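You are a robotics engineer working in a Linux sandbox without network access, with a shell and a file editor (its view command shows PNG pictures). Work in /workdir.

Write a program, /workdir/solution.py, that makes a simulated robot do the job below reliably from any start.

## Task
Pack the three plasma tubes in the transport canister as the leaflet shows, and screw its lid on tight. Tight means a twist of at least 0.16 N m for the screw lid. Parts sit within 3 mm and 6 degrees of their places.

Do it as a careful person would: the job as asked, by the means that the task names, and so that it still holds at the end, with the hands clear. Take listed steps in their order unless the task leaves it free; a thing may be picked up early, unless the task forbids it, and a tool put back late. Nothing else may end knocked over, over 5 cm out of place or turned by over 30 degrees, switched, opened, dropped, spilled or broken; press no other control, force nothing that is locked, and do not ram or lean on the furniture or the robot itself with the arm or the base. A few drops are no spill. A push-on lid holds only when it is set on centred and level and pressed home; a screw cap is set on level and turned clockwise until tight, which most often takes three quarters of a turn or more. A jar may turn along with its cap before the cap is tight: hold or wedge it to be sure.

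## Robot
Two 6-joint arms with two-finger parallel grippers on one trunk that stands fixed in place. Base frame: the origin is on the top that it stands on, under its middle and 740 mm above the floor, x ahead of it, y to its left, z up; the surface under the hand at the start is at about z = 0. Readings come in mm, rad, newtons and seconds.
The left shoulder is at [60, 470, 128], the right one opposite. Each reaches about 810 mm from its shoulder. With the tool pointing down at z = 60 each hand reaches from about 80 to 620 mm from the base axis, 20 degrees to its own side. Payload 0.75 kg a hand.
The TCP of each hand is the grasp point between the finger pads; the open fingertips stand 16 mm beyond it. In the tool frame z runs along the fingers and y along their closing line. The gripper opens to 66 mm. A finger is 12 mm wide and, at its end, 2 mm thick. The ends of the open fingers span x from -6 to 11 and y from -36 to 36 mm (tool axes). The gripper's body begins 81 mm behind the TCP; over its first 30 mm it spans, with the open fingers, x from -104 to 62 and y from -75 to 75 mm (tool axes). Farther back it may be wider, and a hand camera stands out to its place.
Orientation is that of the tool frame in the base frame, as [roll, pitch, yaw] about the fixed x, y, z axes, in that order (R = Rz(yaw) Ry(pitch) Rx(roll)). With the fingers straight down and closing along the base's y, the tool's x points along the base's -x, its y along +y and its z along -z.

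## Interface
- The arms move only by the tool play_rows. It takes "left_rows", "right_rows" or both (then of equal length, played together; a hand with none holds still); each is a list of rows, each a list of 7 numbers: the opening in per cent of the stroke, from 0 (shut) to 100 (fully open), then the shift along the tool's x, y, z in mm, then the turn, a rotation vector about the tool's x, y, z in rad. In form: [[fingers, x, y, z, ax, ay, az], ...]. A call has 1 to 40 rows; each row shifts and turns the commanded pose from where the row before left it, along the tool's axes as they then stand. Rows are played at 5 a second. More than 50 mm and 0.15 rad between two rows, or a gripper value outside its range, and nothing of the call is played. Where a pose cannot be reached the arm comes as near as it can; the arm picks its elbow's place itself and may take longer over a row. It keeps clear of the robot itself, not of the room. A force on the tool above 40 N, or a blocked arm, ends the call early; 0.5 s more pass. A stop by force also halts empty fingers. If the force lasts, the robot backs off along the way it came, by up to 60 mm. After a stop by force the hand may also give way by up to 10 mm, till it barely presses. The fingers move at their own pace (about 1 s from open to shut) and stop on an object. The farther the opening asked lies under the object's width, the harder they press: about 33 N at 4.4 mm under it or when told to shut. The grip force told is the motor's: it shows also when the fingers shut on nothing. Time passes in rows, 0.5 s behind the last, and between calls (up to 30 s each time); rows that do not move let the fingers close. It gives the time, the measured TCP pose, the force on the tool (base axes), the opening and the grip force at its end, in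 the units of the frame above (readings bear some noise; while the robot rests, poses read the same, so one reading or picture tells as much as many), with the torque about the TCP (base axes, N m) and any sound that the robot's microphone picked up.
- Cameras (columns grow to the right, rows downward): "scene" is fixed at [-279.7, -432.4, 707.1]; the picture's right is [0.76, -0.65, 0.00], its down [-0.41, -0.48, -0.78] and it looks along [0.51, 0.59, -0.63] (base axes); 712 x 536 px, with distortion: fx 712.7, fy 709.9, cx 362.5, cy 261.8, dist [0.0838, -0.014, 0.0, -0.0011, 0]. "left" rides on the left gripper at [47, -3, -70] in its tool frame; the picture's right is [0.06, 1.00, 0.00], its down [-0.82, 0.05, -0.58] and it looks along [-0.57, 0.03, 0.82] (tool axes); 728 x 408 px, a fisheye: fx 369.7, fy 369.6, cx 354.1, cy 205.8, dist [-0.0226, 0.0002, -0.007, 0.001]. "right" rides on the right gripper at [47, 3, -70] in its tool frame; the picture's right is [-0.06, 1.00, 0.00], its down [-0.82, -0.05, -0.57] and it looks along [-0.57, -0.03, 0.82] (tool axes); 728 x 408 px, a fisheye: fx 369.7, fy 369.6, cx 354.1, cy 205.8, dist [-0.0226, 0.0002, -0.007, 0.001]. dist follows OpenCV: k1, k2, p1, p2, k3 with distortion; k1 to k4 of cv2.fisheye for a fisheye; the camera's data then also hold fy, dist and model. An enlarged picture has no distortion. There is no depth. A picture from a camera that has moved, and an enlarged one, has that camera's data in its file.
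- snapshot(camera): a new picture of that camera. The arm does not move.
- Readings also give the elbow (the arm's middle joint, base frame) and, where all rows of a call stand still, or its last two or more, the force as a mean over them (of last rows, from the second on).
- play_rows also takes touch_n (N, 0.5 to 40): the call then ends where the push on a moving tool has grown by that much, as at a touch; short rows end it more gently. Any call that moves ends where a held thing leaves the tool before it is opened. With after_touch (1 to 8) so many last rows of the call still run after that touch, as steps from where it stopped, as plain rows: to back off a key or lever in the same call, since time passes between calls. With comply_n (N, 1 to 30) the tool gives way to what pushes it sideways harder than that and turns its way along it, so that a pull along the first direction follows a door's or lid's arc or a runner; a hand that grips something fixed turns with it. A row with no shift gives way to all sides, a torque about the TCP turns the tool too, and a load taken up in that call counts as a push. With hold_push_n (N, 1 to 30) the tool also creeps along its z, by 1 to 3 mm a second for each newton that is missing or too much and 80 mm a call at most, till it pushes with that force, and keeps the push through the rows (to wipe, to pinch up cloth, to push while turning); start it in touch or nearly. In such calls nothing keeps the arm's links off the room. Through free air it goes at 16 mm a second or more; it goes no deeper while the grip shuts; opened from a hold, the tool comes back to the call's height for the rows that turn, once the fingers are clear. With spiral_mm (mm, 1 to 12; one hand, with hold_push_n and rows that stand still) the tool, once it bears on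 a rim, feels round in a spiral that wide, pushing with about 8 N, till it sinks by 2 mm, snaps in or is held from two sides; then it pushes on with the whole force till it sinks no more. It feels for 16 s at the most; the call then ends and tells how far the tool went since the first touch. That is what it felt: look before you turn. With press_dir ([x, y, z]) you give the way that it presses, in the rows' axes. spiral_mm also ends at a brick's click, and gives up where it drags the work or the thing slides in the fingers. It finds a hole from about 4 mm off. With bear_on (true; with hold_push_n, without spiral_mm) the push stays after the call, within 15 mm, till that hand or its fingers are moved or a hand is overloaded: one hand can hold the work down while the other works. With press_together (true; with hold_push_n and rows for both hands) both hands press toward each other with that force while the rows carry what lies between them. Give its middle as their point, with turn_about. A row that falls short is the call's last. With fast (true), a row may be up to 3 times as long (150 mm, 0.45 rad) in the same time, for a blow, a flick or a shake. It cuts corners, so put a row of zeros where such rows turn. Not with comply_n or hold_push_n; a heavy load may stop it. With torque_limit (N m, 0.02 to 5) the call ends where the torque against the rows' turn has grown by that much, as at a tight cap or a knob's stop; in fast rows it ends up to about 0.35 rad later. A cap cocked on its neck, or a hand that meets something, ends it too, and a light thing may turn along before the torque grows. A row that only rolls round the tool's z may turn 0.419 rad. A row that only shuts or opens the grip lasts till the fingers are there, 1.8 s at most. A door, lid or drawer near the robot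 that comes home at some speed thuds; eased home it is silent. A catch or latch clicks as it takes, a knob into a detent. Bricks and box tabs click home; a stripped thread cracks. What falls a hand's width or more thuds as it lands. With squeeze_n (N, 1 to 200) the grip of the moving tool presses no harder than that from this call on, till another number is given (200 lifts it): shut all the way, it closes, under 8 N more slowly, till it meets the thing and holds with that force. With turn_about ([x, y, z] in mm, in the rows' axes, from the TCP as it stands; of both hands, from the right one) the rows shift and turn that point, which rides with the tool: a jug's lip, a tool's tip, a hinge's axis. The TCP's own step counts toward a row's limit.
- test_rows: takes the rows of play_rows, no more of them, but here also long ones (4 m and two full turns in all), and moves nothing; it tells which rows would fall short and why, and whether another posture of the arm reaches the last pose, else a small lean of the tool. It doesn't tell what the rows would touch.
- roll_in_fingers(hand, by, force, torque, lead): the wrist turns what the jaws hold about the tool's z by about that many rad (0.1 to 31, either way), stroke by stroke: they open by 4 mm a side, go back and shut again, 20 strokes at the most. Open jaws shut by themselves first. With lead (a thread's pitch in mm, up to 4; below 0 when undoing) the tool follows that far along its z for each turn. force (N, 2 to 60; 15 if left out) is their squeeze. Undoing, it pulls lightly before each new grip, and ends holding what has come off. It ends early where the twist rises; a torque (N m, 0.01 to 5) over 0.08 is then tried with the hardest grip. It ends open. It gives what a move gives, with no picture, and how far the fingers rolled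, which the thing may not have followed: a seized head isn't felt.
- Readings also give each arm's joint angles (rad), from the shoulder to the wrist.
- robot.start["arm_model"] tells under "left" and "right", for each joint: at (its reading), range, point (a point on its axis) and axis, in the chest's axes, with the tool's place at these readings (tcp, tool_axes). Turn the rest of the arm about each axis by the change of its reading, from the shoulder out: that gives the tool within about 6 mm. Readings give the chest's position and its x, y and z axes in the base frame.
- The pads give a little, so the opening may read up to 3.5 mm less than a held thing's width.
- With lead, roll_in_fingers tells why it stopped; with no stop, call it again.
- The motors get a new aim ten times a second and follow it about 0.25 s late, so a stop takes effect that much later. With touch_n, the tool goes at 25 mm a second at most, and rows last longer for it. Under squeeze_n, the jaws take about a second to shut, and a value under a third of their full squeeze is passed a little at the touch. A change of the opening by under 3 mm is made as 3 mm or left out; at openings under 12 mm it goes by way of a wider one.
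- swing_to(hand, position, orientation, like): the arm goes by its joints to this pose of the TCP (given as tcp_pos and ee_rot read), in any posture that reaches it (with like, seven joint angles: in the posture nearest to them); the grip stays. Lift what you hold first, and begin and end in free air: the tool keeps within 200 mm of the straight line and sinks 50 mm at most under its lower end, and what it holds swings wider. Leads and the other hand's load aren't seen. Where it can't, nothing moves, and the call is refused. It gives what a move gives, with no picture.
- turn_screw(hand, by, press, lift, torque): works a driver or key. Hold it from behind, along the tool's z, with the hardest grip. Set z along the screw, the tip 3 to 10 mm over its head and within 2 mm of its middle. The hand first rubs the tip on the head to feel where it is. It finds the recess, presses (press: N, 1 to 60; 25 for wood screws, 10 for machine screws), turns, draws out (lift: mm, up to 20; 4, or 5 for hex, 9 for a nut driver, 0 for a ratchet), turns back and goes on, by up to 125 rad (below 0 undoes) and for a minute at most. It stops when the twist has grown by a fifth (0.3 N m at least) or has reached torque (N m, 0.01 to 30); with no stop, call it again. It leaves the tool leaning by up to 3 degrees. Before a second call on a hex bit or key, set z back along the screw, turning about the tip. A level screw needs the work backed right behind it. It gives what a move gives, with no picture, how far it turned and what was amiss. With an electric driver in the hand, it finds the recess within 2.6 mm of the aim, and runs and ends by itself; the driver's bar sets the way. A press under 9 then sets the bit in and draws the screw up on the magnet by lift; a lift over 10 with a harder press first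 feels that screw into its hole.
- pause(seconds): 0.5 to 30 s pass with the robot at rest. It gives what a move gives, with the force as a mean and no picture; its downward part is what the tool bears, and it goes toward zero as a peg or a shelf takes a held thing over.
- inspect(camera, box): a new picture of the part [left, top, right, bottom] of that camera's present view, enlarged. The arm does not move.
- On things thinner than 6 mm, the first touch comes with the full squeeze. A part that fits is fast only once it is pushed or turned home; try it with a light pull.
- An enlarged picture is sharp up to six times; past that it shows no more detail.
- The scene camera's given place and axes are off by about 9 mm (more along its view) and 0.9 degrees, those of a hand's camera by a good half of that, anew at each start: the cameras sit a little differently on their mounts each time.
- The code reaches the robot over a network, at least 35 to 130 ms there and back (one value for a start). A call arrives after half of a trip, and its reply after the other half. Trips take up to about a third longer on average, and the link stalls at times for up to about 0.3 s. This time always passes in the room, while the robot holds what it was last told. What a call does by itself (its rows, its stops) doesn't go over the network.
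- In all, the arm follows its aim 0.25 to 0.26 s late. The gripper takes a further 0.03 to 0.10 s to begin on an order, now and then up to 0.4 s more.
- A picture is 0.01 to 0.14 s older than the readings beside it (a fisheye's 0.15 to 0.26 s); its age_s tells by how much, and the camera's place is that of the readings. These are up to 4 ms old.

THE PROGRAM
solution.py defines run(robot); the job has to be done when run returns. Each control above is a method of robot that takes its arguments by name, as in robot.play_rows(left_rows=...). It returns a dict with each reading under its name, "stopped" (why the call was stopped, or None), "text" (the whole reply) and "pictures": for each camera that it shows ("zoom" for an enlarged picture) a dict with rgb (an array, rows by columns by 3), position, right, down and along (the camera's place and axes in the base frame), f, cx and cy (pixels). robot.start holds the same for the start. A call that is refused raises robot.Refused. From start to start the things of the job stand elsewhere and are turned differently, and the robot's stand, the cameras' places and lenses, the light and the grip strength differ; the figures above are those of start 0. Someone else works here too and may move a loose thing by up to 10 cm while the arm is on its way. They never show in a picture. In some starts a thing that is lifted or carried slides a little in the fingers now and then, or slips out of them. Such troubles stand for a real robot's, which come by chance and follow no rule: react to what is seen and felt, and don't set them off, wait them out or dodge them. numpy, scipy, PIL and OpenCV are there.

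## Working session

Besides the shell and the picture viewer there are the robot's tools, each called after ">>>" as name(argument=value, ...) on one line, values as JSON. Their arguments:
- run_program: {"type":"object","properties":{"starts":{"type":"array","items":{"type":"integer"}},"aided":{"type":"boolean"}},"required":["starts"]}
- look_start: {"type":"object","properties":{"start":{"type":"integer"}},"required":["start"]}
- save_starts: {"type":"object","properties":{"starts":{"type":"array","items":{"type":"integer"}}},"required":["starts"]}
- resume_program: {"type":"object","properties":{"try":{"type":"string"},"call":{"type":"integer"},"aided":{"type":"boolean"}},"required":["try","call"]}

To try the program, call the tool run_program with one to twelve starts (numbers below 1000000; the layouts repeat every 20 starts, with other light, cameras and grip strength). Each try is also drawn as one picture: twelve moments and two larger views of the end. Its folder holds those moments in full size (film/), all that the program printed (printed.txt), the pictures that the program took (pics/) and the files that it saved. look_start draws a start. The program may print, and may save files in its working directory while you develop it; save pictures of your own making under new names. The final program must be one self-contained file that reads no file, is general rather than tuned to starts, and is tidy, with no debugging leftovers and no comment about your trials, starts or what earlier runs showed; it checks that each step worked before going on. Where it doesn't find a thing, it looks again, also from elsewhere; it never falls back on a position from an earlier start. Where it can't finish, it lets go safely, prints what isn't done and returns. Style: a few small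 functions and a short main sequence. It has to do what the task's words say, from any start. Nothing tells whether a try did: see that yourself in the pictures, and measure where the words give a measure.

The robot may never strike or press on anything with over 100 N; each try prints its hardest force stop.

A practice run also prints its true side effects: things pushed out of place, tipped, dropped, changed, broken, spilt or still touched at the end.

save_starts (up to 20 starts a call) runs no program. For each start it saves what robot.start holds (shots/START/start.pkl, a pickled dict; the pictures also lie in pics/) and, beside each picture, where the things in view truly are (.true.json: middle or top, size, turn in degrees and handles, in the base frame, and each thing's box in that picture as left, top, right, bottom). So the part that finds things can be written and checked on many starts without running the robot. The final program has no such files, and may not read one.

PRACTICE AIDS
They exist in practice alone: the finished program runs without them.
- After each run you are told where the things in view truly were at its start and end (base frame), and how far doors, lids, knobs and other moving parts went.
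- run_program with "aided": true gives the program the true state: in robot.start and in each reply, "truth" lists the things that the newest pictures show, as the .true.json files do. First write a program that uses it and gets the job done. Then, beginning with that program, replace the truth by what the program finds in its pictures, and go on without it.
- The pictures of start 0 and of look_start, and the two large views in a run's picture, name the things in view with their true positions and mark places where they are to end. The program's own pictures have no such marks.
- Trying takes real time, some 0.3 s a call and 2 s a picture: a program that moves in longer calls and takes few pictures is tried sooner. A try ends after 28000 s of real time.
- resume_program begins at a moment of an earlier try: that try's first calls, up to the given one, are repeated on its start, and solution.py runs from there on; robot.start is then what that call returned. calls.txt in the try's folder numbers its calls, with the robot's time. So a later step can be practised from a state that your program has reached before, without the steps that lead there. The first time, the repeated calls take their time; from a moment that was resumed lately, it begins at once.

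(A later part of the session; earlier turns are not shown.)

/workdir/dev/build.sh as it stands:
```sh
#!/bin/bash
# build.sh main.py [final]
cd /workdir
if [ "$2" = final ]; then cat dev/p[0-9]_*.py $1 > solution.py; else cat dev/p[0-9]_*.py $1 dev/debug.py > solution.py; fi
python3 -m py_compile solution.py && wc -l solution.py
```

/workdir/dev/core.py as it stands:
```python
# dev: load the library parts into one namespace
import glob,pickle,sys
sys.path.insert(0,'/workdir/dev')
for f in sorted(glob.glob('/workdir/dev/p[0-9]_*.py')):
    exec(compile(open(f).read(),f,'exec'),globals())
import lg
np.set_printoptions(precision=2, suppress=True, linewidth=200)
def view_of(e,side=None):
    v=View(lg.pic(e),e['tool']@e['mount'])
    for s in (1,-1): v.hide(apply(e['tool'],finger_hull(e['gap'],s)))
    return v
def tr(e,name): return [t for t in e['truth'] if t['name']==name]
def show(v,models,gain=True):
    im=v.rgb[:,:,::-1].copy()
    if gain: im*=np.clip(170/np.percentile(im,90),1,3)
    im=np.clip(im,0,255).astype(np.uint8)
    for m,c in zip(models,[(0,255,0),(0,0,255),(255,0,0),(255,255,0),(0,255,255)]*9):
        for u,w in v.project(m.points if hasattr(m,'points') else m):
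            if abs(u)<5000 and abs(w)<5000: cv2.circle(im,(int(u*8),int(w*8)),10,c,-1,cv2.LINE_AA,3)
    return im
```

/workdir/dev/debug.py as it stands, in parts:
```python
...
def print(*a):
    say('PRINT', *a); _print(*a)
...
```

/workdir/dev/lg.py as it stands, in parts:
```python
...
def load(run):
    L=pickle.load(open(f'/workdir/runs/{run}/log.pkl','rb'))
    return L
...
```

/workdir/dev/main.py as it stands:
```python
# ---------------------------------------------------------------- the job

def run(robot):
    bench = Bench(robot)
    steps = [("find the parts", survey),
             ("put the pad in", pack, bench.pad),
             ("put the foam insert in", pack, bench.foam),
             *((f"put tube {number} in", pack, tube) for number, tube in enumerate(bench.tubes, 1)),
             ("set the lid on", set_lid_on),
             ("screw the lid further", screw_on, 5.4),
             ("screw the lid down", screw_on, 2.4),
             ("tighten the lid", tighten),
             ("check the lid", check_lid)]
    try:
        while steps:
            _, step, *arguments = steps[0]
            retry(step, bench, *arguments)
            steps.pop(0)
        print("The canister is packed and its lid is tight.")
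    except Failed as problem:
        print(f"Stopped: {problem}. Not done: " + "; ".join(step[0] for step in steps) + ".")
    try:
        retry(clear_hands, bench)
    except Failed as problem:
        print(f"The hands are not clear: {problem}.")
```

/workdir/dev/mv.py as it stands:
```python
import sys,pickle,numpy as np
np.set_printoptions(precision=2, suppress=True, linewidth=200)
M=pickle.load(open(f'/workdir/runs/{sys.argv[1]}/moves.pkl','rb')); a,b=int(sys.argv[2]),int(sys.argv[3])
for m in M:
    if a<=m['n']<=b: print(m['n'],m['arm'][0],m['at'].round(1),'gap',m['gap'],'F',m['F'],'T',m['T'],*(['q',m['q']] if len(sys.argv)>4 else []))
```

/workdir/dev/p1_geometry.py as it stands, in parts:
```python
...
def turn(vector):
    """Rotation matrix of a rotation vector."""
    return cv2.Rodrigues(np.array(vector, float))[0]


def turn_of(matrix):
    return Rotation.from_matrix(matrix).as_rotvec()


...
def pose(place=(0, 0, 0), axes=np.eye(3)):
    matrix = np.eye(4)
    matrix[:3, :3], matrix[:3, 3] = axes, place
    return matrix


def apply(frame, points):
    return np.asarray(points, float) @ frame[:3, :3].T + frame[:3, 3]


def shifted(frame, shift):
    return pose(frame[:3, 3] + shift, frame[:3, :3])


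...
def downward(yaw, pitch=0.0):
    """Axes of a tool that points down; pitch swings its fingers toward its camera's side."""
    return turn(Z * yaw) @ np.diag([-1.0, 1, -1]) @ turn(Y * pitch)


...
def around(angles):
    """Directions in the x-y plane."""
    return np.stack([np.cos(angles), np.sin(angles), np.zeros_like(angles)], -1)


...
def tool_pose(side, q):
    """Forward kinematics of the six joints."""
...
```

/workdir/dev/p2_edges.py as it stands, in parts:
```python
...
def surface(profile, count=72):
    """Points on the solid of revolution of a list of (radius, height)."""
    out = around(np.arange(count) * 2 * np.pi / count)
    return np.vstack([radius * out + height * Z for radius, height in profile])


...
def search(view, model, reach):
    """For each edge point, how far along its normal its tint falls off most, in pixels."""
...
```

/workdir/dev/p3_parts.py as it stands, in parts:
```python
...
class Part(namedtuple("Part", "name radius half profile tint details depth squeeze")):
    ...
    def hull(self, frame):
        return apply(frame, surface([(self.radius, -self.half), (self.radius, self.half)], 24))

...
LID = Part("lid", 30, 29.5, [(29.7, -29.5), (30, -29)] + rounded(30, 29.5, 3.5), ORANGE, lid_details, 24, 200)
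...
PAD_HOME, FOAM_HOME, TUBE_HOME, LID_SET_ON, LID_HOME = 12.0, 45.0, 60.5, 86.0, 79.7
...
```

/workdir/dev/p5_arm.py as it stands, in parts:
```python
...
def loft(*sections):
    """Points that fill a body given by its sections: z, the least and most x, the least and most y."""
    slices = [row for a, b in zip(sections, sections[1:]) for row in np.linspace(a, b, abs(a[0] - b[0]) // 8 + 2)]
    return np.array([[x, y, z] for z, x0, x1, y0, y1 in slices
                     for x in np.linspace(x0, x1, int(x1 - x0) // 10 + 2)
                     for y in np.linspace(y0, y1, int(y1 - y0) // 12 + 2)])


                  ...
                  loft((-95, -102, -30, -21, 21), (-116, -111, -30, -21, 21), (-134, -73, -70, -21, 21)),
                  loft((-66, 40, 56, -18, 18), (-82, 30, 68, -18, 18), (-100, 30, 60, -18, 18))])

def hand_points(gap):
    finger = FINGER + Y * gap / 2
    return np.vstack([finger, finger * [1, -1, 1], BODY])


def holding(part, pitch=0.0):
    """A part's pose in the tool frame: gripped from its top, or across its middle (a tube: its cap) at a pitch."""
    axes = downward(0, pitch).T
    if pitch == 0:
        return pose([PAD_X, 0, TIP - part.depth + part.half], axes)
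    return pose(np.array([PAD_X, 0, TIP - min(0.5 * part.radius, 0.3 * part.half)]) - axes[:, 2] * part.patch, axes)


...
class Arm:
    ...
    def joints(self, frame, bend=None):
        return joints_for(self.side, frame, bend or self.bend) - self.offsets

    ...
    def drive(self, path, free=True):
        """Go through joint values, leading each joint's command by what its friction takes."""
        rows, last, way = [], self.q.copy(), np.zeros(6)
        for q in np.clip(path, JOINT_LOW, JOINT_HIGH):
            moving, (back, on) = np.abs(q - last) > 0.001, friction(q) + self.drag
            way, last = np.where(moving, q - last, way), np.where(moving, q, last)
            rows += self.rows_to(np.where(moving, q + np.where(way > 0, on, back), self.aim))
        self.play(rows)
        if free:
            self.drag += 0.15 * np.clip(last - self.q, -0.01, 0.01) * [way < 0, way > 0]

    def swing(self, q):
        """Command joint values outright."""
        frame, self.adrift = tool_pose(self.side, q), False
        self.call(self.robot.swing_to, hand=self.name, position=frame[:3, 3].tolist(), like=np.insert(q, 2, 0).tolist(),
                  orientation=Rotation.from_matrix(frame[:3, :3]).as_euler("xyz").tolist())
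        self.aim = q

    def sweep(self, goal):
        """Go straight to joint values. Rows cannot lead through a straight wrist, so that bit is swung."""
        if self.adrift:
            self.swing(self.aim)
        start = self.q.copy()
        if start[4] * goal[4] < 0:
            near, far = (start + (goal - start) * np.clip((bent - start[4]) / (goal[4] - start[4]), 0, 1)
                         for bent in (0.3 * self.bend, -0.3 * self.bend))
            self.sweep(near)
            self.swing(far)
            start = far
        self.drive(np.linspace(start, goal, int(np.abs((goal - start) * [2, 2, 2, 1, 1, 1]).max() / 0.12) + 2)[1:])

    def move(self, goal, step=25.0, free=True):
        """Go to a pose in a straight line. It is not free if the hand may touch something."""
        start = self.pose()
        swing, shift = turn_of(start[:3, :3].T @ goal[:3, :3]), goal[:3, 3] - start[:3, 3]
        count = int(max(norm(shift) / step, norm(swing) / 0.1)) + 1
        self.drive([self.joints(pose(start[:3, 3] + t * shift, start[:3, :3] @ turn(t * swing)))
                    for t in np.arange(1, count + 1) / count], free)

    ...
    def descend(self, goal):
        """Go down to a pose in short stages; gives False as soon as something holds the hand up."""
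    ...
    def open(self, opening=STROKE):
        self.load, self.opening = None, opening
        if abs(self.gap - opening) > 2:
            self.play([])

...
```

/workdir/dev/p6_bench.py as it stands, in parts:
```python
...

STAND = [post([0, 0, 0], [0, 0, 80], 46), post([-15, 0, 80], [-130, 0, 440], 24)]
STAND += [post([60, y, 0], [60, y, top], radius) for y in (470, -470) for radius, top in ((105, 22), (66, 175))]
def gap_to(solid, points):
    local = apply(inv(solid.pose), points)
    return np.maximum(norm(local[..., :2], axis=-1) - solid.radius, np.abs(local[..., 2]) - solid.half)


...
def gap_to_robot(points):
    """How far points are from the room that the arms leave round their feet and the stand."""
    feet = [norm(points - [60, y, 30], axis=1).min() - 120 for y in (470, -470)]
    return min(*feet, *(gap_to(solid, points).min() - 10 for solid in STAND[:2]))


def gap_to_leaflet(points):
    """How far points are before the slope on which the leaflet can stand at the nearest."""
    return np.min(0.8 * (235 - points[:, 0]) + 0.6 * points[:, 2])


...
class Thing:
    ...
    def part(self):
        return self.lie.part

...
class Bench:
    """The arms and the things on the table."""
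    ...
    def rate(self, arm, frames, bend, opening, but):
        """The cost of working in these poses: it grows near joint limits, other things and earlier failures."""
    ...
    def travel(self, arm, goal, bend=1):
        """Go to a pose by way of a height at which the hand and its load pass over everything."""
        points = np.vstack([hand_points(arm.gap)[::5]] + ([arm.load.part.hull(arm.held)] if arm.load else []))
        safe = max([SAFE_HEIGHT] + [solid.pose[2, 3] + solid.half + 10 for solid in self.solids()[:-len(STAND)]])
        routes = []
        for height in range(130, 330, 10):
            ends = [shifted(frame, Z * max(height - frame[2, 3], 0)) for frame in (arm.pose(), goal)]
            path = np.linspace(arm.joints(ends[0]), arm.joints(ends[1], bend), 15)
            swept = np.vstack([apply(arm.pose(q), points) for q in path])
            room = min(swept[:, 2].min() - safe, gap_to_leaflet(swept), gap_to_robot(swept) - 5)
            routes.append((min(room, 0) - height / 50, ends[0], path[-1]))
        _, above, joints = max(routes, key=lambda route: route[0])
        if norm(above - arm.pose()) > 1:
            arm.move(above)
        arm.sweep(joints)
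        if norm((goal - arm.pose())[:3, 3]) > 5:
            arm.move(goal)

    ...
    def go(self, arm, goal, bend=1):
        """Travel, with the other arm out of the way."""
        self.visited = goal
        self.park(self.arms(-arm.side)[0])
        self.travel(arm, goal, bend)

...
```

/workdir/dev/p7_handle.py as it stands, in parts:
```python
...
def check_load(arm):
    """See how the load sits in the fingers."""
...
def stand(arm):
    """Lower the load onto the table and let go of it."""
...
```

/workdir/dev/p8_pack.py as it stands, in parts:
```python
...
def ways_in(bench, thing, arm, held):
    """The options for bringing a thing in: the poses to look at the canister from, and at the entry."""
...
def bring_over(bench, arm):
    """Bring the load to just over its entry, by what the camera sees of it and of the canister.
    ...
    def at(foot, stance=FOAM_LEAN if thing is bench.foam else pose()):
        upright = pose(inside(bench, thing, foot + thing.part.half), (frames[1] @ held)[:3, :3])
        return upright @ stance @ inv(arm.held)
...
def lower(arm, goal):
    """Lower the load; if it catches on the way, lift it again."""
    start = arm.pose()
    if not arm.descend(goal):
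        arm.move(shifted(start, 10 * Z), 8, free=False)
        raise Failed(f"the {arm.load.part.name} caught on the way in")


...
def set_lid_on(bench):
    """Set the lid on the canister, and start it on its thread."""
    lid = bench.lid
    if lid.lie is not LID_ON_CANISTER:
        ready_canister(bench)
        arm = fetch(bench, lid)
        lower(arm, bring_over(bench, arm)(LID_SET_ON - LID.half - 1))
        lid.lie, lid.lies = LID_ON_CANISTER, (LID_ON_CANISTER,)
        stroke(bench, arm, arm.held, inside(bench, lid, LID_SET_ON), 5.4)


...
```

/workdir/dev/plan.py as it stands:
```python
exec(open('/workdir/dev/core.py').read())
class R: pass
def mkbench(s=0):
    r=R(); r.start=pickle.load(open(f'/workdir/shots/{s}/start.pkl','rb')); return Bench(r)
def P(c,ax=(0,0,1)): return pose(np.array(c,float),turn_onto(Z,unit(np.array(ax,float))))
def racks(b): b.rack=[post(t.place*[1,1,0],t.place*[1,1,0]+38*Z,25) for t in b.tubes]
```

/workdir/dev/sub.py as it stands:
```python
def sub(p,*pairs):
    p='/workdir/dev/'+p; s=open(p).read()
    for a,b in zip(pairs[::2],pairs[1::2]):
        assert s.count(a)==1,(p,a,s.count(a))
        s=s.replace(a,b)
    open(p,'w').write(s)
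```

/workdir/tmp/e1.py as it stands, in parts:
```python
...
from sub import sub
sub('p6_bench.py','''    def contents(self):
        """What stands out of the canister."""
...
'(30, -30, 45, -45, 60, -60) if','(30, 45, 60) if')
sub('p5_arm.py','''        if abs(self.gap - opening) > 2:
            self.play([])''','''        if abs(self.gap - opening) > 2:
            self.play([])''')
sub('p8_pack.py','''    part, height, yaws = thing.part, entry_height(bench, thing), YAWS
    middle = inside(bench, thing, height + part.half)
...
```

View /workdir/runs/036_start67/film.png

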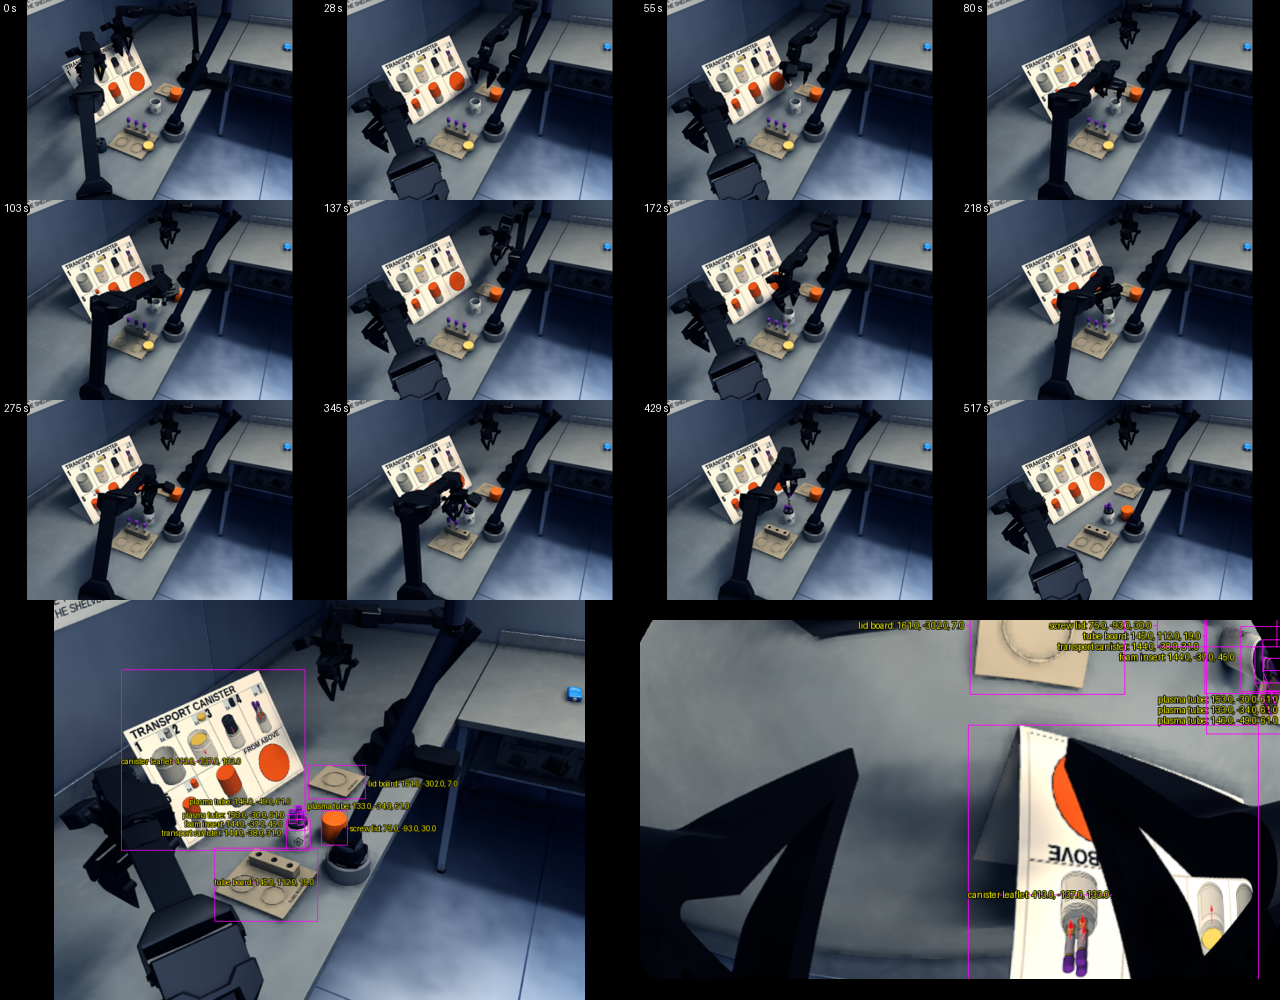

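```bash
cd /workdir && cat dev/exp_reach.py; grep -h "would meet" runs/0[23]*/say.txt | cut -c1-200 | head -30; grep -l "would meet" runs/0[23]*/say.txt
```

```text
def run(robot):
    import pickle
    bench = Bench(robot); arm = bench.left
    bench.park(bench.right)
    bench.travel(arm, pose([150, 150, 220], downward(-1.0)))
    rng = np.random.default_rng(0); out = []
    while len(out) < 900:
        p = np.array([rng.uniform(-20, 260), rng.uniform(-130, 330), rng.uniform(15, 200)])
        if len(out) % 2: p[:2] = rng.uniform(0, 120), rng.uniform(-120, 160)
        d = rng.uniform(-np.pi, np.pi); t = rng.uniform(0, 1.1)
        axes = turn(t * around(np.array(d))) @ downward(rng.uniform(-np.pi, np.pi))
        q = arm.joints(pose(p, axes), 1)
        if slack(q) < 0: continue
        frames = [tool_pose(-1, x) for x in np.linspace(arm.aim, q, 25)]
        steps = [inv(a) @ b for a, b in zip(frames, frames[1:])]
        rows = [[100, *map(float, s[:3, 3]), *map(float, turn_of(s[:3, :3]))] for s in steps]
        try: text = robot.test_rows(left_rows=rows)['text']
        except robot.Refused as e: text = 'REF ' + str(e)
        out.append((arm.aim.copy(), q, text))
    pickle.dump(out, open('reach.pkl', 'wb'))
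    q = np.array([1.75, -0.82, 2.79, -0.01, 0.79, -0.66])
    bench.travel(arm, shifted(tool_pose(-1, q), 80 * Z))
    for goal in shifted(tool_pose(-1, q), -30 * Z), shifted(tool_pose(-1, q), 80 * Z):
        rows = arm.rows_to(arm.joints(goal))
        r = robot.play_rows(left_rows=[[100, *map(float, x)] for x in [*rows, *np.zeros((4, 6))]])
        print(r['text'][:1500]); print([k for k in r], r['stopped'], goal[:3, 3])
[172 p44 t355] SHORT ["left hand out of reach, approached as far as the arm can: row 1 (row 1: the arm would meet the robot's body; short by 15.0 mm and 0.0 rad)"]
[258 p59 t476] SHORT ["right hand out of reach, approached as far as the arm can: row 18 (row 18: the arm would meet the robot's body; short by 10.0 mm and 0.105 rad)"]
[261 p59 t480] SHORT ["right hand out of reach, approached as far as the arm can: row 1 (row 1: the arm would meet the robot's body; short by 13.0 mm and 0.105 rad)"]
[264 p59 t483] SHORT ["right hand out of reach, approached as far as the arm can: row 1 (row 1: the arm would meet the robot's body; short by 14.0 mm and 0.122 rad)"]
[267 p59 t486] SHORT ["right hand out of reach, approached as far as the arm can: row 1 (row 1: the arm would meet the robot's body; short by 13.0 mm and 0.122 rad)"]
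[99 p34 t210] SHORT ["left hand out of reach, approached as far as the arm can: row 3 (row 3: the arm would meet the robot's body; short by 6.0 mm and 0.0 rad)"]
runs/033_start74/say.txt
runs/036_start67/say.txt
runs/036_start85/say.txt
```

```bash
cd /workdir && ls runs/*/reach.pkl; ls tmp/*.py | tail -30; grep -l reach.pkl tmp/*.py dev/*.py; sed -n '/p34 t2/p' runs/036_start85/say.txt | cut -c1-200; python3 dev/mv.py 036_start85 92 104 q; python3 dev/mv.py 036_start67 257 271 q
```

```text
runs/030_start44/reach.pkl
runs/031_start44/reach.pkl
tmp/m.py
tmp/main.py
tmp/padt.py
tmp/padt2.py
tmp/pole.py
tmp/rd.py
tmp/reach.py
tmp/reach2.py
tmp/reach3.py
tmp/reach4.py
tmp/reach5.py
tmp/reach6.py
tmp/sag.py
tmp/sag2.py
tmp/sq.py
tmp/sq2.py
tmp/t1.py
tmp/t2.py
tmp/t3.py
tmp/t4.py
tmp/t44.py
tmp/t5.py
tmp/t6.py
tmp/t7.py
tmp/tan.py
tmp/trk.py
tmp/trk2.py
tmp/vis.py
tmp/w.py
tmp/yaw.py
tmp/reach.py
tmp/reach5.py
dev/exp_reach.py
[94 p34 t201]   see pad [ 7.8 99.8  7. ] ax[0. 0. 1.] 1.00 1.00  T[8.0, 99.0, 8.0] t0 y136.0
[99 p34 t210] SHORT ["left hand out of reach, approached as far as the arm can: row 3 (row 3: the arm would meet the robot's body; short by 6.0 mm and 0.0 rad)"]
[100 p34 t212] PRINT the left arm was stopped; trying again
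92 l [  6.6 108.1 139.4] gap 59.1 F [0.9, 9.8, -2.6] T [-0.24, -0.04, 0.0] q [1.72 0.06 1.79 0.01 1.28 0.41]
93 l [  6.2 107.3  63.4] gap 59.1 F [0.3, -1.1, 4.8] T [0.35, -0.1, -0.03] q [1.72 0.16 1.93 0.01 1.03 0.41]
95 l [10.5 96.2 38.9] gap 59.1 F [0.6, 8.3, 2.5] T [0.35, -0.11, -0.02] q [1.7  0.23 1.92 0.01 0.97 0.4 ]
96 l [ 9.6 96.1 38.2] gap 59.1 F [1.5, 9.4, 0.9] T [-0.29, 0.12, 0.03] q [1.71 0.23 1.92 0.01 0.97 0.4 ]
97 l [ 8.3 95.6 39.5] gap 59.1 F [-0.6, -4.8, -4.7] T [0.16, 0.03, 0.02] q [1.71 0.23 1.92 0.02 0.97 0.4 ]
98 l [ 8.8 95.7 39. ] gap 59.1 F [-0.4, -10.9, -2.8] T [0.33, 0.02, 0.0] q [1.71 0.23 1.92 0.01 0.97 0.4 ]
101 l [  9.3  98.  142.5] gap 59.1 F [0.0, -0.7, -6.6] T [-0.31, 0.06, -0.04] q [1.71 0.08 1.75 0.01 1.28 0.4 ]
103 l [  4.2 108.8 139.8] gap 59.1 F [-0.9, -10.8, 0.9] T [0.28, -0.12, -0.06] q [1.73 0.06 1.79 0.01 1.28 0.45]
104 l [  6.  107.5  63.7] gap 59.1 F [-1.0, -2.4, 5.6] T [0.33, -0.05, 0.0] q [1.72 0.16 1.93 0.01 1.03 0.44]
257 r [  92.7 -237.1  180.1] gap 58.8 F [0.9, 0.4, -8.3] T [0.27, -0.04, 0.02] q [ 1.58 -0.32  2.08 -0.18  1.48  0.6 ]
270 l [188.4 382.4 238.7] gap 65.5 F [4.6, -3.6, 5.0] T [0.24, 0.28, -0.01] q [ 0.58 -0.67  2.11  0.03  1.72  0.6 ]
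271 r [ 73.7 -97.5 173.5] gap 58.8 F [-0.3, 13.8, 2.9] T [-0.31, -0.05, 0.03] q [ 1.55  0.04  1.7  -0.03  1.36 -0.02]
```

```bash
cd /workdir && cat tmp/reach5.py | head -40; python3 - <<'E'
import pickle,collections,re
for f in ['runs/030_start44/reach.pkl','runs/031_start44/reach.pkl']:
    o=pickle.load(open(f,'rb'))
    print(len(o),collections.Counter(re.sub(r'[\d.]+','#',t)[:110] for _,_,t in o).most_common(5))
    print([t for _,_,t in o if 'body' in t][0][:900])
E
```

```text
exec(open('/workdir/dev/plan.py').read())
import pickle,re,collections
D=pickle.load(open('/workdir/runs/031_start44/reach.pkl','rb'))
why=collections.Counter(); S=[]
for a,q,t in D:
    path=np.linspace(a,q,25)
    if 'every row' in t: S.append((q,0,'')); continue
    m=re.search(r'\(row (\d+): ([^;]*);',t)
    if not m: why[t[:80]]+=1; continue
    i=int(m.group(1)); why[m.group(2)]+=1
    S.append((path[i],1,m.group(2))); 
print(why)
H=hand_points(66)
rows=[]
for q,b,w in S:
    pts=apply(tool_pose(-1,q),H); g=[gap_to(s,pts).min() for s in STAND[:2]]; sp=norm(pts-[60,470,30],axis=1).min()
    rows.append((b,g[0],g[1],sp,slack(q),w[:30],q))
for r in sorted([r for r in rows if r[0]],key=lambda r:-min(r[1:3]))[:25]: print(np.round(r[1:5],1),r[5],r[6])
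print('ok with', sorted(round(min(r[1:3])) for r in rows if not r[0])[:60])
for R,back in (0,0),(30,200),(40,200),(35,260),(45,260):
    W=np.vstack([H]+([surface([(R,-z) for z in range(100,back+1,20)],8)] if R else []))
    G=np.array([min(gap_to(s,apply(tool_pose(-1,q),W)).min() for s in STAND[:2]) for q,b,w in S]); B=np.array([b for q,b,w in S])>0
    near=G<60
    print(R,back,[(t,int((B&near&(G>t)).sum()),int((~B&(G<t)).sum())) for t in (0,4,8,12,16,20)])
900 [('every row is in reach', 775), ("left hand would fall short: row #, # (row #: the arm would meet the robot's body; short by # mm and # rad; no ", 32), ("left hand would fall short: row # (row #: the arm would meet the robot's body; short by # mm and # rad; no cle", 29), ("left hand would fall short: row #, #, # (row #: the arm would meet the robot's body; short by # mm and # rad; ", 25), ("left hand would fall short: row #, #, #, # (row #: the arm would meet the robot's body; short by # mm and # ra", 17)]
left hand would fall short: row 18, 19, 20, 21, 22, 23, 24 (row 18: the arm would meet the robot's body; short by 3.0 mm and 0.087 rad; no clear posture reaches the last pose from here; it does with the tool turned by [0.471, 0.122, 0.175] rad about the base axes)
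900 [('every row is in reach', 692), ("left hand would fall short: row #, # (row #: the arm would meet the robot's body; short by # mm and # rad; no ", 32), ("left hand would fall short: row #, #, # (row #: the arm would meet the robot's body; short by # mm and # rad; ", 29), ("left hand would fall short: row # (row #: the arm would meet the robot's body; short by # mm and # rad; no cle", 25), ("left hand would fall short: row #, #, #, #, #, # (row #: the arm would meet the robot's body; short by # mm an", 23)]
left hand would fall short: row 20, 21, 22, 23, 24 (row 20: the arm would meet the robot's body; short by 11.0 mm and 0.035 rad; no clear posture reaches the last pose from here)
```

```bash
cd /workdir && cat > dev/exp_reach2.py <<'E'
def run(robot):
    import pickle
    bench = Bench(robot); out = []
    rng = np.random.default_rng(int(abs(robot.start['left_tcp_pos'][0]) * 10))
    for arm in bench.right, bench.left:
        s = arm.side
        bench.go(arm, pose([190, -150 * s, 220], downward(1.0 * s)))
        count = 0
        while count < 450:
            a = rng.uniform(-0.5, 1.7) * -s
            z = rng.choice([rng.uniform(10, 110), rng.uniform(110, 260)])
            d = rng.uniform(-np.pi, np.pi); t = rng.choice([0, 0, rng.uniform(0, 1.0)])
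            axes = turn(t * around(np.array(d))) @ downward(rng.uniform(-np.pi, np.pi))
            start = pose(200 * around(np.array(a)) + z * Z, axes)
            line_ = [shifted(start, -k * 6 * around(np.array(a))) for k in range(0, 31)]
            qs = np.array([arm.joints(f, 1) for f in line_])
            if min(map(slack, qs[:25])) < 0 or np.abs(np.diff(qs, axis=0)).max() > 0.2: continue
            path = np.vstack([np.linspace(arm.aim, qs[0], 10), qs[1:]])
            frames = [tool_pose(s, x) for x in path]
            steps = [inv(a) @ b for a, b in zip(frames, frames[1:])]
            rows = [[100, *map(float, x[:3, 3]), *map(float, turn_of(x[:3, :3]))] for x in steps]
            try: text = robot.test_rows(**{arm.name + '_rows': rows})['text']
            except robot.Refused as e: text = 'REF ' + str(e)
            out.append((s, path, text)); count += 1
    pickle.dump(out, open('reach.pkl', 'wb'))
E
dev/build.sh dev/exp_reach2.py
```

```text
1668 solution.py
```

>>> run_program(starts=[67], aided=true)

```text
start 67: the program ran to its end; ended at 71 s after 908 calls; force stops 0; side effects: none; picture: runs/037_start67/film.png
truly, at the start (base frame, mm): transport canister middle [150.0, -119.0, 31.0], turned -106.0 degrees; absorbent pad middle [67.0, 121.0, 18.0], turned 168.0 degrees; foam insert middle [248.0, 203.0, 25.0], turned -126.0 degrees; plasma tube middle [108.0, 73.0, 51.0], turned -93.0 degrees; plasma tube middle [148.0, 72.0, 51.0], turned -93.0 degrees; plasma tube middle [188.0, 70.0, 51.0], turned -93.0 degrees; screw lid middle [94.0, -245.0, 35.0], turned 95.0 degrees; canister leaflet middle [413.0, -137.0, 133.0], turned -104.0 degrees; tube board middle [144.0, 112.0, 19.0], turned -93.0 degrees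; lid board middle [161.0, -302.0, 7.0], turned -96.0 degrees
truly, at the end (base frame, mm): transport canister middle [150.0, -119.0, 31.0], turned -106.0 degrees; absorbent pad middle [67.0, 121.0, 18.0], turned 168.0 degrees; foam insert middle [248.0, 203.0, 25.0], turned -126.0 degrees; plasma tube middle [108.0, 73.0, 51.0], turned -93.0 degrees; plasma tube middle [148.0, 72.0, 51.0], turned -93.0 degrees; plasma tube middle [188.0, 70.0, 51.0], turned -93.0 degrees; screw lid middle [94.0, -245.0, 35.0], turned 95.0 degrees; tube board middle [144.0, 112.0, 19.0], turned -93.0 degrees; lid board middle [161.0, -302.0, 7.0], turned -96.0 degrees; canister leaflet middle [413.0, -137.0, 133.0], turned -104.0 degrees
```

```bash
cd /workdir && cat dev/plan.py; cat > tmp/reach7.py <<'E'
exec(open('/workdir/dev/plan.py').read())
import pickle,re,collections
D=pickle.load(open('/workdir/runs/037_start67/reach.pkl','rb'))
why=collections.Counter(); S=[]; OK=[]
for s,path,t in D:
    if 'every row' in t: why['ok']+=1; OK.append((s,path[-1])); continue
    m=re.search(r'\(row (\d+): ([^;]*); short by ([\d.]+) mm and ([\d.]+)',t)
    if not m: why[t[:80]]+=1; continue
    i=int(m.group(1)); why[m.group(2), i>10]+=1
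    if i>10 and 'body' in m.group(2):
        f=min(float(m.group(3))/6,1)
        S.append((s,path[i]*(1-f)+path[i-1]*f,float(m.group(3))))
print(why, collections.Counter(x[2] for x in S))
H=hand_points(66)
G=[]
for s,q,_ in S:
    T=tool_pose(s,q); pts=apply(T,H); g=[gap_to(x,pts) for x in STAND[:2]]
    k=int(g[1].min()<g[0].min()); G.append((k,g[k].min(),*H[g[k].argmin()],*pts[g[k].argmin()],*T[:3,3]))
G=np.array(G)
for k in 0,1: print(k,(G[:,0]==k).sum(),np.percentile(G[G[:,0]==k,1],[0,5,25,50,75,90,95,100]))
print(G[np.argsort(-G[:,1])[:30]].round(0))
pickle.dump((S,OK),open('/workdir/tmp/bound.pkl','wb'))
E
python3 tmp/reach7.py
```

```text
exec(open('/workdir/dev/core.py').read())
class R: pass
def mkbench(s=0):
    r=R(); r.start=pickle.load(open(f'/workdir/shots/{s}/start.pkl','rb')); return Bench(r)
def P(c,ax=(0,0,1)): return pose(np.array(c,float),turn_onto(Z,unit(np.array(ax,float))))
def racks(b): b.rack=[post(t.place*[1,1,0],t.place*[1,1,0]+38*Z,25) for t in b.tubes]
Counter({("the arm would meet the robot's body", True): 800, 'ok': 100}) Counter({6.0: 229, 5.0: 168, 4.0: 138, 7.0: 119, 8.0: 67, 3.0: 51, 9.0: 27, 10.0: 1})
0 350 [-15.15  -9.17  -5.03  -2.84   0.59   4.86   6.96  19.75]
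1 450 [-22.22 -11.37   0.59   6.05  10.93  13.26  14.64  44.54]
[[   1.   45.   60.   18. -100.   29.   22.  154.  142.   54.  140.]
 [   0.   20.  -30.  -75. -100.   66.    2.   18.  193.   20.   22.]
 [   0.   18.   68.  -18.  -82.   30.   56.   98.  137.   72.  104.]
 [   1.   18. -111.   10. -116.    9.    2.  143.  117.   32.   27.]
 [   1.   17. -111.   10. -116.   -3.   -4.  178.  108.    9.   62.]
 [   1.   17. -111.  -21. -116.   -7.    0.  188.  121.  -40.   97.]
 [   0.   17.    9.   36.   16.   17.   33.   97.    8.   36.  136.]
 [   1.   17. -111.  -21. -116.   -6.    2.  185.  105.  -21.   69.]
 [   1.   17. -111.   10. -116.   -5.    6.  182.  103.   33.   66.]
 [   1.   16.  -21.  -75.  -81.  -11.   -4.  200.   65.   13.  119.]
 [   1.   16. -111.   10. -116.  -20.   -8.  224.   92.   -5.  108.]
 [   1.   16. -111.    0. -116.   -6.   18.  169.  138.   26.   98.]
 [   1.   16. -111.   21. -116.    8.   -6.  136.  120.  -22.   20.]
 [   1.   15.  -21.  -75.  -81.  -22.  -12.  227.   56.   -7.  146.]
 [   1.   15.   13.  -75.  -81.  -24.   -4.  237.   51.  -18.  156.]
 [   1.   15. -111.   21. -116.   -6.  -12.  175.  113.  -72.   83.]
 [   1.   15. -111.  -10. -116.  -19.    1.  223.   85.   -5.  100.]
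 [   1.   15. -111.  -10. -116.    2.  -15.  144.   98.  -73.   28.]
 [   1.   15. -111.   21. -116.   14.   -2.  118.  169.  -17.   74.]
 [   1.   15. -111.    0. -116.  -40.   -2.  286.   71.    2.  170.]
 [   1.   15. -111.  -21. -116.  -17.    2.  213.   96.   -6.   97.]
 [   1.   15. -111.    0. -116.  -34.   10.  263.   75.   27.  147.]
 [   1.   15.    9.  -33.   16.    6.    3.  141.    2.   38.  154.]
 [   1.   15.  -13.  -75.  -81.  -48.   -1.  309.   26.   16.  228.]
 [   1.   15.   28.  -59.  -50.  -10.    3.  192.   35.   50.  142.]
 [   1.   15. -111.  -10. -116.  -45.  -10.  297.   63.  -37.  181.]
 [   1.   15. -111.  -10. -116.  -39.   18.  269.   60.   68.  153.]
 [   1.   15.  -93.   21.  -95.    9.   -8.  130.   -2. -103.   35.]
 [   1.   14.   30.   75.  -81.  -15.  -18.  194.   65.  -19.  113.]
 [   1.   14. -111.   10. -116.  -33.   11.  256.   64.   66.  140.]]
```

```bash
cd /workdir && grep -E "calib|agree" runs/036_start67/say.txt; cat > tmp/lidside.py <<'E'
exec(open('/workdir/dev/plan.py').read())
b=mkbench(0); arm=b.right
b.packed=[b.pad,b.foam,*b.tubes]
arm.q=np.array([1.58,-0.32,2.08,-0.18,1.48,0.6])
held=holding(LID)
for c in [(144,-38),(100,-30),(120,-30),(160,0),(180,-30),(200,0),(140,30),(110,40)]:
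    b.canister.pose=P((*c,31))
    for o in ways_in(b,b.lid,arm,held):
        pts=np.vstack([apply(f,hand_points(59)) for f in o])
        print(c,o[0][:3,3].round(),[round(b.rate(arm,o,bend,59,b.canister),2) for bend in (1,-1)],arm.joints(o[0],1),'robot',round(gap_to_robot(pts)),'leaf',round(gap_to_leaflet(pts)))
E
cat dev/core.py | head -20; python3 tmp/lidside.py
```

```text
[7 p1 t14] STEP calibrate
[30 p10 t61] calib right [ 0.    0.36 -0.44  1.61  1.51 -1.2 ] [ 143.15 -116.82   30.41]
[30 p10 t61] STEP calibrate
[49 p17 t103] calib left [ 0.   -0.02  0.11 -1.33 -0.58 -0.2 ] [ 156.64 -118.5    29.32]
[49 p17 t103] agree [-13.49   1.68   1.1 ] 0.63 -1.07
# dev: load the library parts into one namespace
import glob,pickle,sys
sys.path.insert(0,'/workdir/dev')
for f in sorted(glob.glob('/workdir/dev/p[0-9]_*.py')):
    exec(compile(open(f).read(),f,'exec'),globals())
import lg
np.set_printoptions(precision=2, suppress=True, linewidth=200)
def view_of(e,side=None):
    v=View(lg.pic(e),e['tool']@e['mount'])
    for s in (1,-1): v.hide(apply(e['tool'],finger_hull(e['gap'],s)))
    return v
def tr(e,name): return [t for t in e['truth'] if t['name']==name]
def show(v,models,gain=True):
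    im=v.rgb[:,:,::-1].copy()
    if gain: im*=np.clip(170/np.percentile(im,90),1,3)
    im=np.clip(im,0,255).astype(np.uint8)
    for m,c in zip(models,[(0,255,0),(0,0,255),(255,0,0),(255,255,0),(0,255,255)]*9):
        for u,w in v.project(m.points if hasattr(m,'points') else m):
            if abs(u)<5000 and abs(w)<5000: cv2.circle(im,(int(u*8),int(w*8)),10,c,-1,cv2.LINE_AA,3)
    return im
(144, -38) [ 229. -114.  180.] [np.float64(0.89), inf] [ 1.13  0.12  1.58  0.    1.44 -2.85] robot 45 leaf 79
(144, -38) [ 59.  38. 180.] [np.float64(0.69), inf] [ 1.57  0.56  0.91  0.    1.67 -2.41] robot 21 leaf 109
(100, -30) [192. -97. 180.] [np.float64(1.15), inf] [ 1.23  0.13  1.57  0.    1.44 -2.85] robot 14 leaf 108
(100, -30) [  8.  37. 180.] [inf, inf] [ 1.67  0.57  0.9   0.    1.67 -2.41] robot -9 leaf 143
(120, -30) [ 209. -101.  180.] [np.float64(0.9), inf] [ 1.19  0.14  1.56  0.    1.45 -2.85] robot 26 leaf 95
(120, -30) [ 31.  41. 180.] [np.float64(3.04), inf] [ 1.63  0.58  0.88  0.    1.68 -2.41] robot 3 leaf 127
(160, 0) [243. -78. 180.] [np.float64(0.82), inf] [ 1.13  0.26  1.39  0.    1.49 -2.83] robot 54 leaf 68
(160, 0) [ 77.  78. 180.] [inf, inf] [ 1.54  0.81  0.48  0.    1.86 -2.42] robot 33 leaf 96
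(180, -30) [ 259. -112.  180.] [np.float64(0.87), inf] [ 1.06  0.18  1.51  0.    1.46 -2.84] robot 67 leaf 56
(180, -30) [101.  52. 180.] [np.float64(0.8), inf] [ 1.49  0.64  0.77  0.    1.73 -2.41] robot 52 leaf 81
(200, 0) [277. -84. 180.] [np.float64(0.85), inf] [ 1.06  0.29  1.34  0.    1.51 -2.82] robot 85 leaf 42
(200, 0) [123.  84. 180.] [inf, inf] [ 1.46  0.81  0.48  0.    1.85 -2.42] robot 75 leaf 65
(140, 30) [227. -43. 180.] [np.float64(0.78), inf] [ 1.2   0.35  1.26  0.    1.54 -2.81] robot 46 leaf 80
(140, 30) [ 53. 103. 180.] [inf, inf] [ 1.58  0.82  0.48  0.    1.84 -2.43] robot 23 leaf 111
(110, 40) [201. -28. 180.] [np.float64(0.77), inf] [ 1.26  0.37  1.22  0.    1.55 -2.81] robot 33 leaf 100
(110, 40) [ 19. 108. 180.] [inf, inf] [ 1.64  0.83  0.48  0.    1.84 -2.43] robot 3 leaf 135
```

```bash
cd /workdir && cat > tmp/reach8.py <<'E'
exec(open('/workdir/dev/plan.py').read())
S,OK=pickle.load(open('/workdir/tmp/bound.pkl','rb'))
for name,extra in [('none',[]),('wrist30',[loft((-100,-30,30,-30,30),(-200,-30,30,-30,30))]),('wrist25',[loft((-100,-25,25,-25,25),(-220,-25,25,-25,25))])]:
    H=np.vstack([hand_points(66)]+extra)
    G=np.array([[gap_to(x,apply(tool_pose(s,q),H)).min() for x in STAND[:2]] for s,q,_ in S])
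    for m0,m1 in (10,10),(10,16),(8,18),(10,18),(10,20):
        g=np.minimum(G[:,0]-m0,G[:,1]-m1)
        print(name,m0,m1,(g>0).sum(),(g>3).sum(),np.percentile(g,[5,25,50,75,95,99,100]))
H=hand_points(66)
G=np.array([[gap_to(x,apply(tool_pose(s,q),H)).min() for x in STAND[:2]] for s,q,_ in S])
g=np.minimum(G[:,0]-10,G[:,1]-18)
for i in np.argsort(-g)[:5]:
    T=tool_pose(*S[i][:2]); print(S[i][0],g[i],T[:3,3],T[:3,2],S[i][1])
E
python3 tmp/reach8.py
```

```text
none 10 10 145 58 [-20.47 -13.75  -8.76  -2.23   3.71   6.68  34.54]
none 10 16 11 3 [-24.02 -15.34 -11.66  -6.76  -1.92   0.69  28.54]
none 8 18 8 3 [-25.33 -15.47 -11.73  -7.69  -2.99  -0.11  26.54]
none 10 18 5 3 [-25.33 -16.31 -12.72  -8.13  -3.42  -1.31  26.54]
none 10 20 3 3 [-27.33 -17.47 -13.73  -9.69  -4.99  -2.11  24.54]
wrist30 10 10 143 56 [-20.63 -13.79  -8.89  -2.43   3.67   5.78   8.28]
wrist30 10 16 8 0 [-24.02 -15.38 -11.69  -6.78  -1.94  -0.     2.72]
wrist30 8 18 5 0 [-25.69 -15.55 -11.75  -7.74  -3.25  -0.61   0.72]
wrist30 10 18 2 0 [-25.69 -16.44 -12.8   -8.21  -3.71  -1.58   0.72]
wrist30 10 20 0 0 [-27.69 -17.55 -13.75  -9.74  -5.25  -2.61  -1.28]
wrist25 10 10 142 55 [-20.8  -13.79  -8.89  -2.43   3.65   5.78   8.28]
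wrist25 10 16 8 0 [-24.16 -15.38 -11.69  -6.8   -2.11  -0.     2.72]
wrist25 8 18 5 0 [-25.7  -15.58 -11.76  -7.77  -3.15  -0.61   0.72]
wrist25 10 18 2 0 [-25.7  -16.46 -12.8   -8.23  -3.71  -1.58   0.72]
wrist25 10 20 0 0 [-27.7  -17.58 -13.76  -9.77  -5.15  -2.61  -1.28]
1 26.53580426417153 [141.95  54.35 140.17] [ 0.76  0.16 -0.63] [ 1.71  0.56  1.3  -0.93  1.34  1.33]
1 9.745975819149464 [193.    19.68  22.11] [ 0.8   0.02 -0.6 ] [ 1.63  0.72  1.47 -1.01  1.24 -2.41]
-1 8.36099514203218 [137.16  72.2  103.61] [ 0.77  0.21 -0.61] [ 1.74  0.45  1.63 -0.8   1.57  1.79]
-1 0.7206413206580677 [  8.4   36.03 136.15] [-0.81 -0.16 -0.57] [ 1.3   0.33  1.74  1.    1.35 -0.82]
-1 0.27553539580945596 [116.66  32.12  26.84] [-0.  0. -1.] [ 1.44  0.44  1.65 -0.    1.05 -1.52]
```

```bash
cd /workdir/dev && python3 - <<'E'
from sub import sub
sub('p5_arm.py','''(-100, 30, 60, -18, 18))])''','''(-100, 30, 60, -18, 18)),
                  surface([(34, -z) for z in range(110, 201, 15)], 12)])''',
'''        if free:
            self.drag''','''        if free and not self.adrift:
            self.drag''',
'''        if self.adrift:
            self.swing(self.aim)
        start = self.q.copy()
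''','''        start = self.q.copy()
''',
'''.max() / 0.12) + 2)[1:])
''','''.max() / 0.12) + 2)[1:])
        if self.adrift:
            self.swing(self.aim)
''')
sub('p6_bench.py','[-130, 0, 440], 24)]','[-130, 0, 440], 32)]',
'''        """Go to a pose by way of a height at which the hand and its load pass over everything."""
        points = np.vstack([hand_points(arm.gap)[::5]] + ([arm.load.part.hull(arm.held)] if arm.load else []))
''','''        """Go to a pose by a way on which the hand and its load pass over everything and round the stand."""
        points = np.vstack([hand_points(arm.gap)[::3]] + ([arm.load.part.hull(arm.held)] if arm.load else []))
''',
'''        for height in range(130, 330, 10):
            ends = [shifted(frame, Z * max(height - frame[2, 3], 0)) for frame in (arm.pose(), goal)]
            path = np.linspace(arm.joints(ends[0]), arm.joints(ends[1], bend), 15)
            swept = np.vstack([apply(arm.pose(q), points) for q in path])
            room = min(swept[:, 2].min() - safe, gap_to_leaflet(swept), gap_to_robot(swept) - 5)
            routes.append((min(room, 0) - height / 50, ends[0], path[-1]))
        _, above, joints = max(routes, key=lambda route: route[0])
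        if norm(above - arm.pose()) > 1:
            arm.move(above)
        arm.sweep(joints)
''','''        for height, detour in itertools.product(range(130, 330, 10), (0, 0.15, 0.3)):
            ends = [shifted(frame, Z * max(height - frame[2, 3], 0)) for frame in (arm.pose(), goal)]
            first, last = arm.joints(ends[0]), arm.joints(ends[1], bend)
            path = np.linspace(first, last, 20) - detour * np.eye(6)[0]
            swept = np.vstack([apply(arm.pose(q), points) for q in path])
            room = min(swept[:, 2].min() - safe, gap_to_leaflet(swept), gap_to_robot(swept) - 5)
            routes.append((min(room, 0) - height / 50 - 10 * detour, ends[0], [path[0], path[-1]] * (detour > 0) + [last]))
        _, above, stations = max(routes, key=lambda route: route[0])
        if norm(above - arm.pose()) > 1:
            arm.move(above)
        for joints in stations:
            arm.sweep(joints)
''')
sub('p8_pack.py','''        lower(arm, bring_over(bench, arm)(LID_SET_ON - LID.half - 1))
''','''        at = partial(bring_over(bench, arm), LID_SET_ON - LID.half - 1)
        if not arm.descend(at()):          # it may be on already, if it has slid down in the fingers
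            check_load(arm)
            lower(arm, at())
''')
E
cd ..; cat > tmp/route.py <<'E'
exec(open('/workdir/dev/plan.py').read())
import time
b=mkbench(0); arm=b.right
b.packed=[b.pad,b.foam,*b.tubes]
arm.q=np.array([1.58,-0.32,2.08,-0.18,1.48,0.6]); arm.gap=59
held=holding(LID); arm.load=b.lid; arm.held=held
b.canister.pose=P((144,-38,31))
def mv(g,*a,**k): print('move',g[:3,3]); arm.q=arm.joints(g)
def sw(q): print('sweep',q,arm.pose(q)[:3,3], min(gap_to_robot(apply(arm.pose(x),hand_points(59))) for x in np.linspace(arm.q,q,60))); arm.q=q
arm.move=mv; arm.sweep=sw
q0=arm.q.copy()
for o in ways_in(b,b.lid,arm,held):
  for q in q0,np.array([1.55,0.04,1.7,-0.03,1.36,-0.02]):
    arm.q=q.copy(); t=time.time()
    print(o[0][:3,3],b.rate(arm,o,1,59,b.canister)); b.travel(arm,o[0]); print(time.time()-t)
E
python3 tmp/route.py; cat tmp/feas.py | head -30
```

```text
[ 228.67 -114.33  180.  ] 0.8885471126705892
sweep [ 1.13  0.12  1.58  0.    1.44 -2.85] [ 228.67 -114.33  180.  ] 105.20348403589861
0.1587386131286621
[ 228.67 -114.33  180.  ] 0.8158675926388459
sweep [ 1.13  0.12  1.58  0.    1.44 -2.85] [ 228.67 -114.33  180.  ] 51.53579791074823
0.1638045310974121
[ 59.33  38.33 180.  ] 0.9097278763045449
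sweep [ 1.43 -0.32  2.08 -0.18  1.48  0.6 ] [ 128.63 -239.56  179.5 ] 127.7671043928132
sweep [ 1.42  0.56  0.91  0.    1.67 -2.41] [135.3   32.72 180.  ] 59.48325705104226
sweep [ 1.57  0.56  0.91  0.    1.67 -2.41] [ 59.33  38.33 180.  ] 13.393803531418435
0.1921858787536621
[ 59.33  38.33 180.  ] 0.8447278763045448
sweep [ 1.4   0.04  1.7  -0.03  1.36 -0.02] [ 129.61 -100.9   175.41] 51.53579791074823
sweep [ 1.42  0.56  0.91  0.    1.67 -2.41] [135.3   32.72 180.  ] 59.413667803336764
sweep [ 1.57  0.56  0.91  0.    1.67 -2.41] [ 59.33  38.33 180.  ] 13.393803531418435
0.19091558456420898
exec(open('/workdir/dev/plan.py').read())
import json,glob,sys
from multiprocessing import Pool
def truth(s):
    T={}; tubes={}
    for k in (s,s+20):
        for f in glob.glob(f'/workdir/shots/{k}/pics/*.true.json'):
            for t in json.load(open(f))['things']:
                if t['name']=='plasma tube': tubes[round(t['centre'][0]/20)]=t
                else: T[t['name']]=t
    return T,list(tubes.values())
T,_=truth(4); print(T['absorbent pad'])
b=mkbench()
for c in (105,-40),(105,40),(200,0),(180,30),(180,-30),(130,-50),(215,5),(102,0),(140,48):
    b.canister.pose=pose([*c,31]); b.packed=[b.pad,b.foam,b.tubes[0]]
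    row=[]
    for f in np.arange(0,6.28,0.523):
        place=b.canister.place+44*Z-12*around(np.array(f))
        row.append(min(b.choose(arm,[[viewpoint(place,f+yaw,p)] for yaw in (0,-.3,.3,-.9,.9) for p in (-.45,-.3)],66).cost for arm in b.arms(1)))
    held=holding(LID)
    lid=[[b.rate(arm,o,1,59,b.canister) for o in ways_in(b,b.lid,arm,held)] for arm in b.arms(1)]
    pad=[b.choose(b.left,ways_in(b,t,b.left,holding(t.part)),44,b.canister).cost for t in (b.pad,b.foam,b.tubes[1])]
    print(c,in_reach(b.canister.place),np.round(row,1),np.round(lid,1).tolist(),np.round(pad,1))
```

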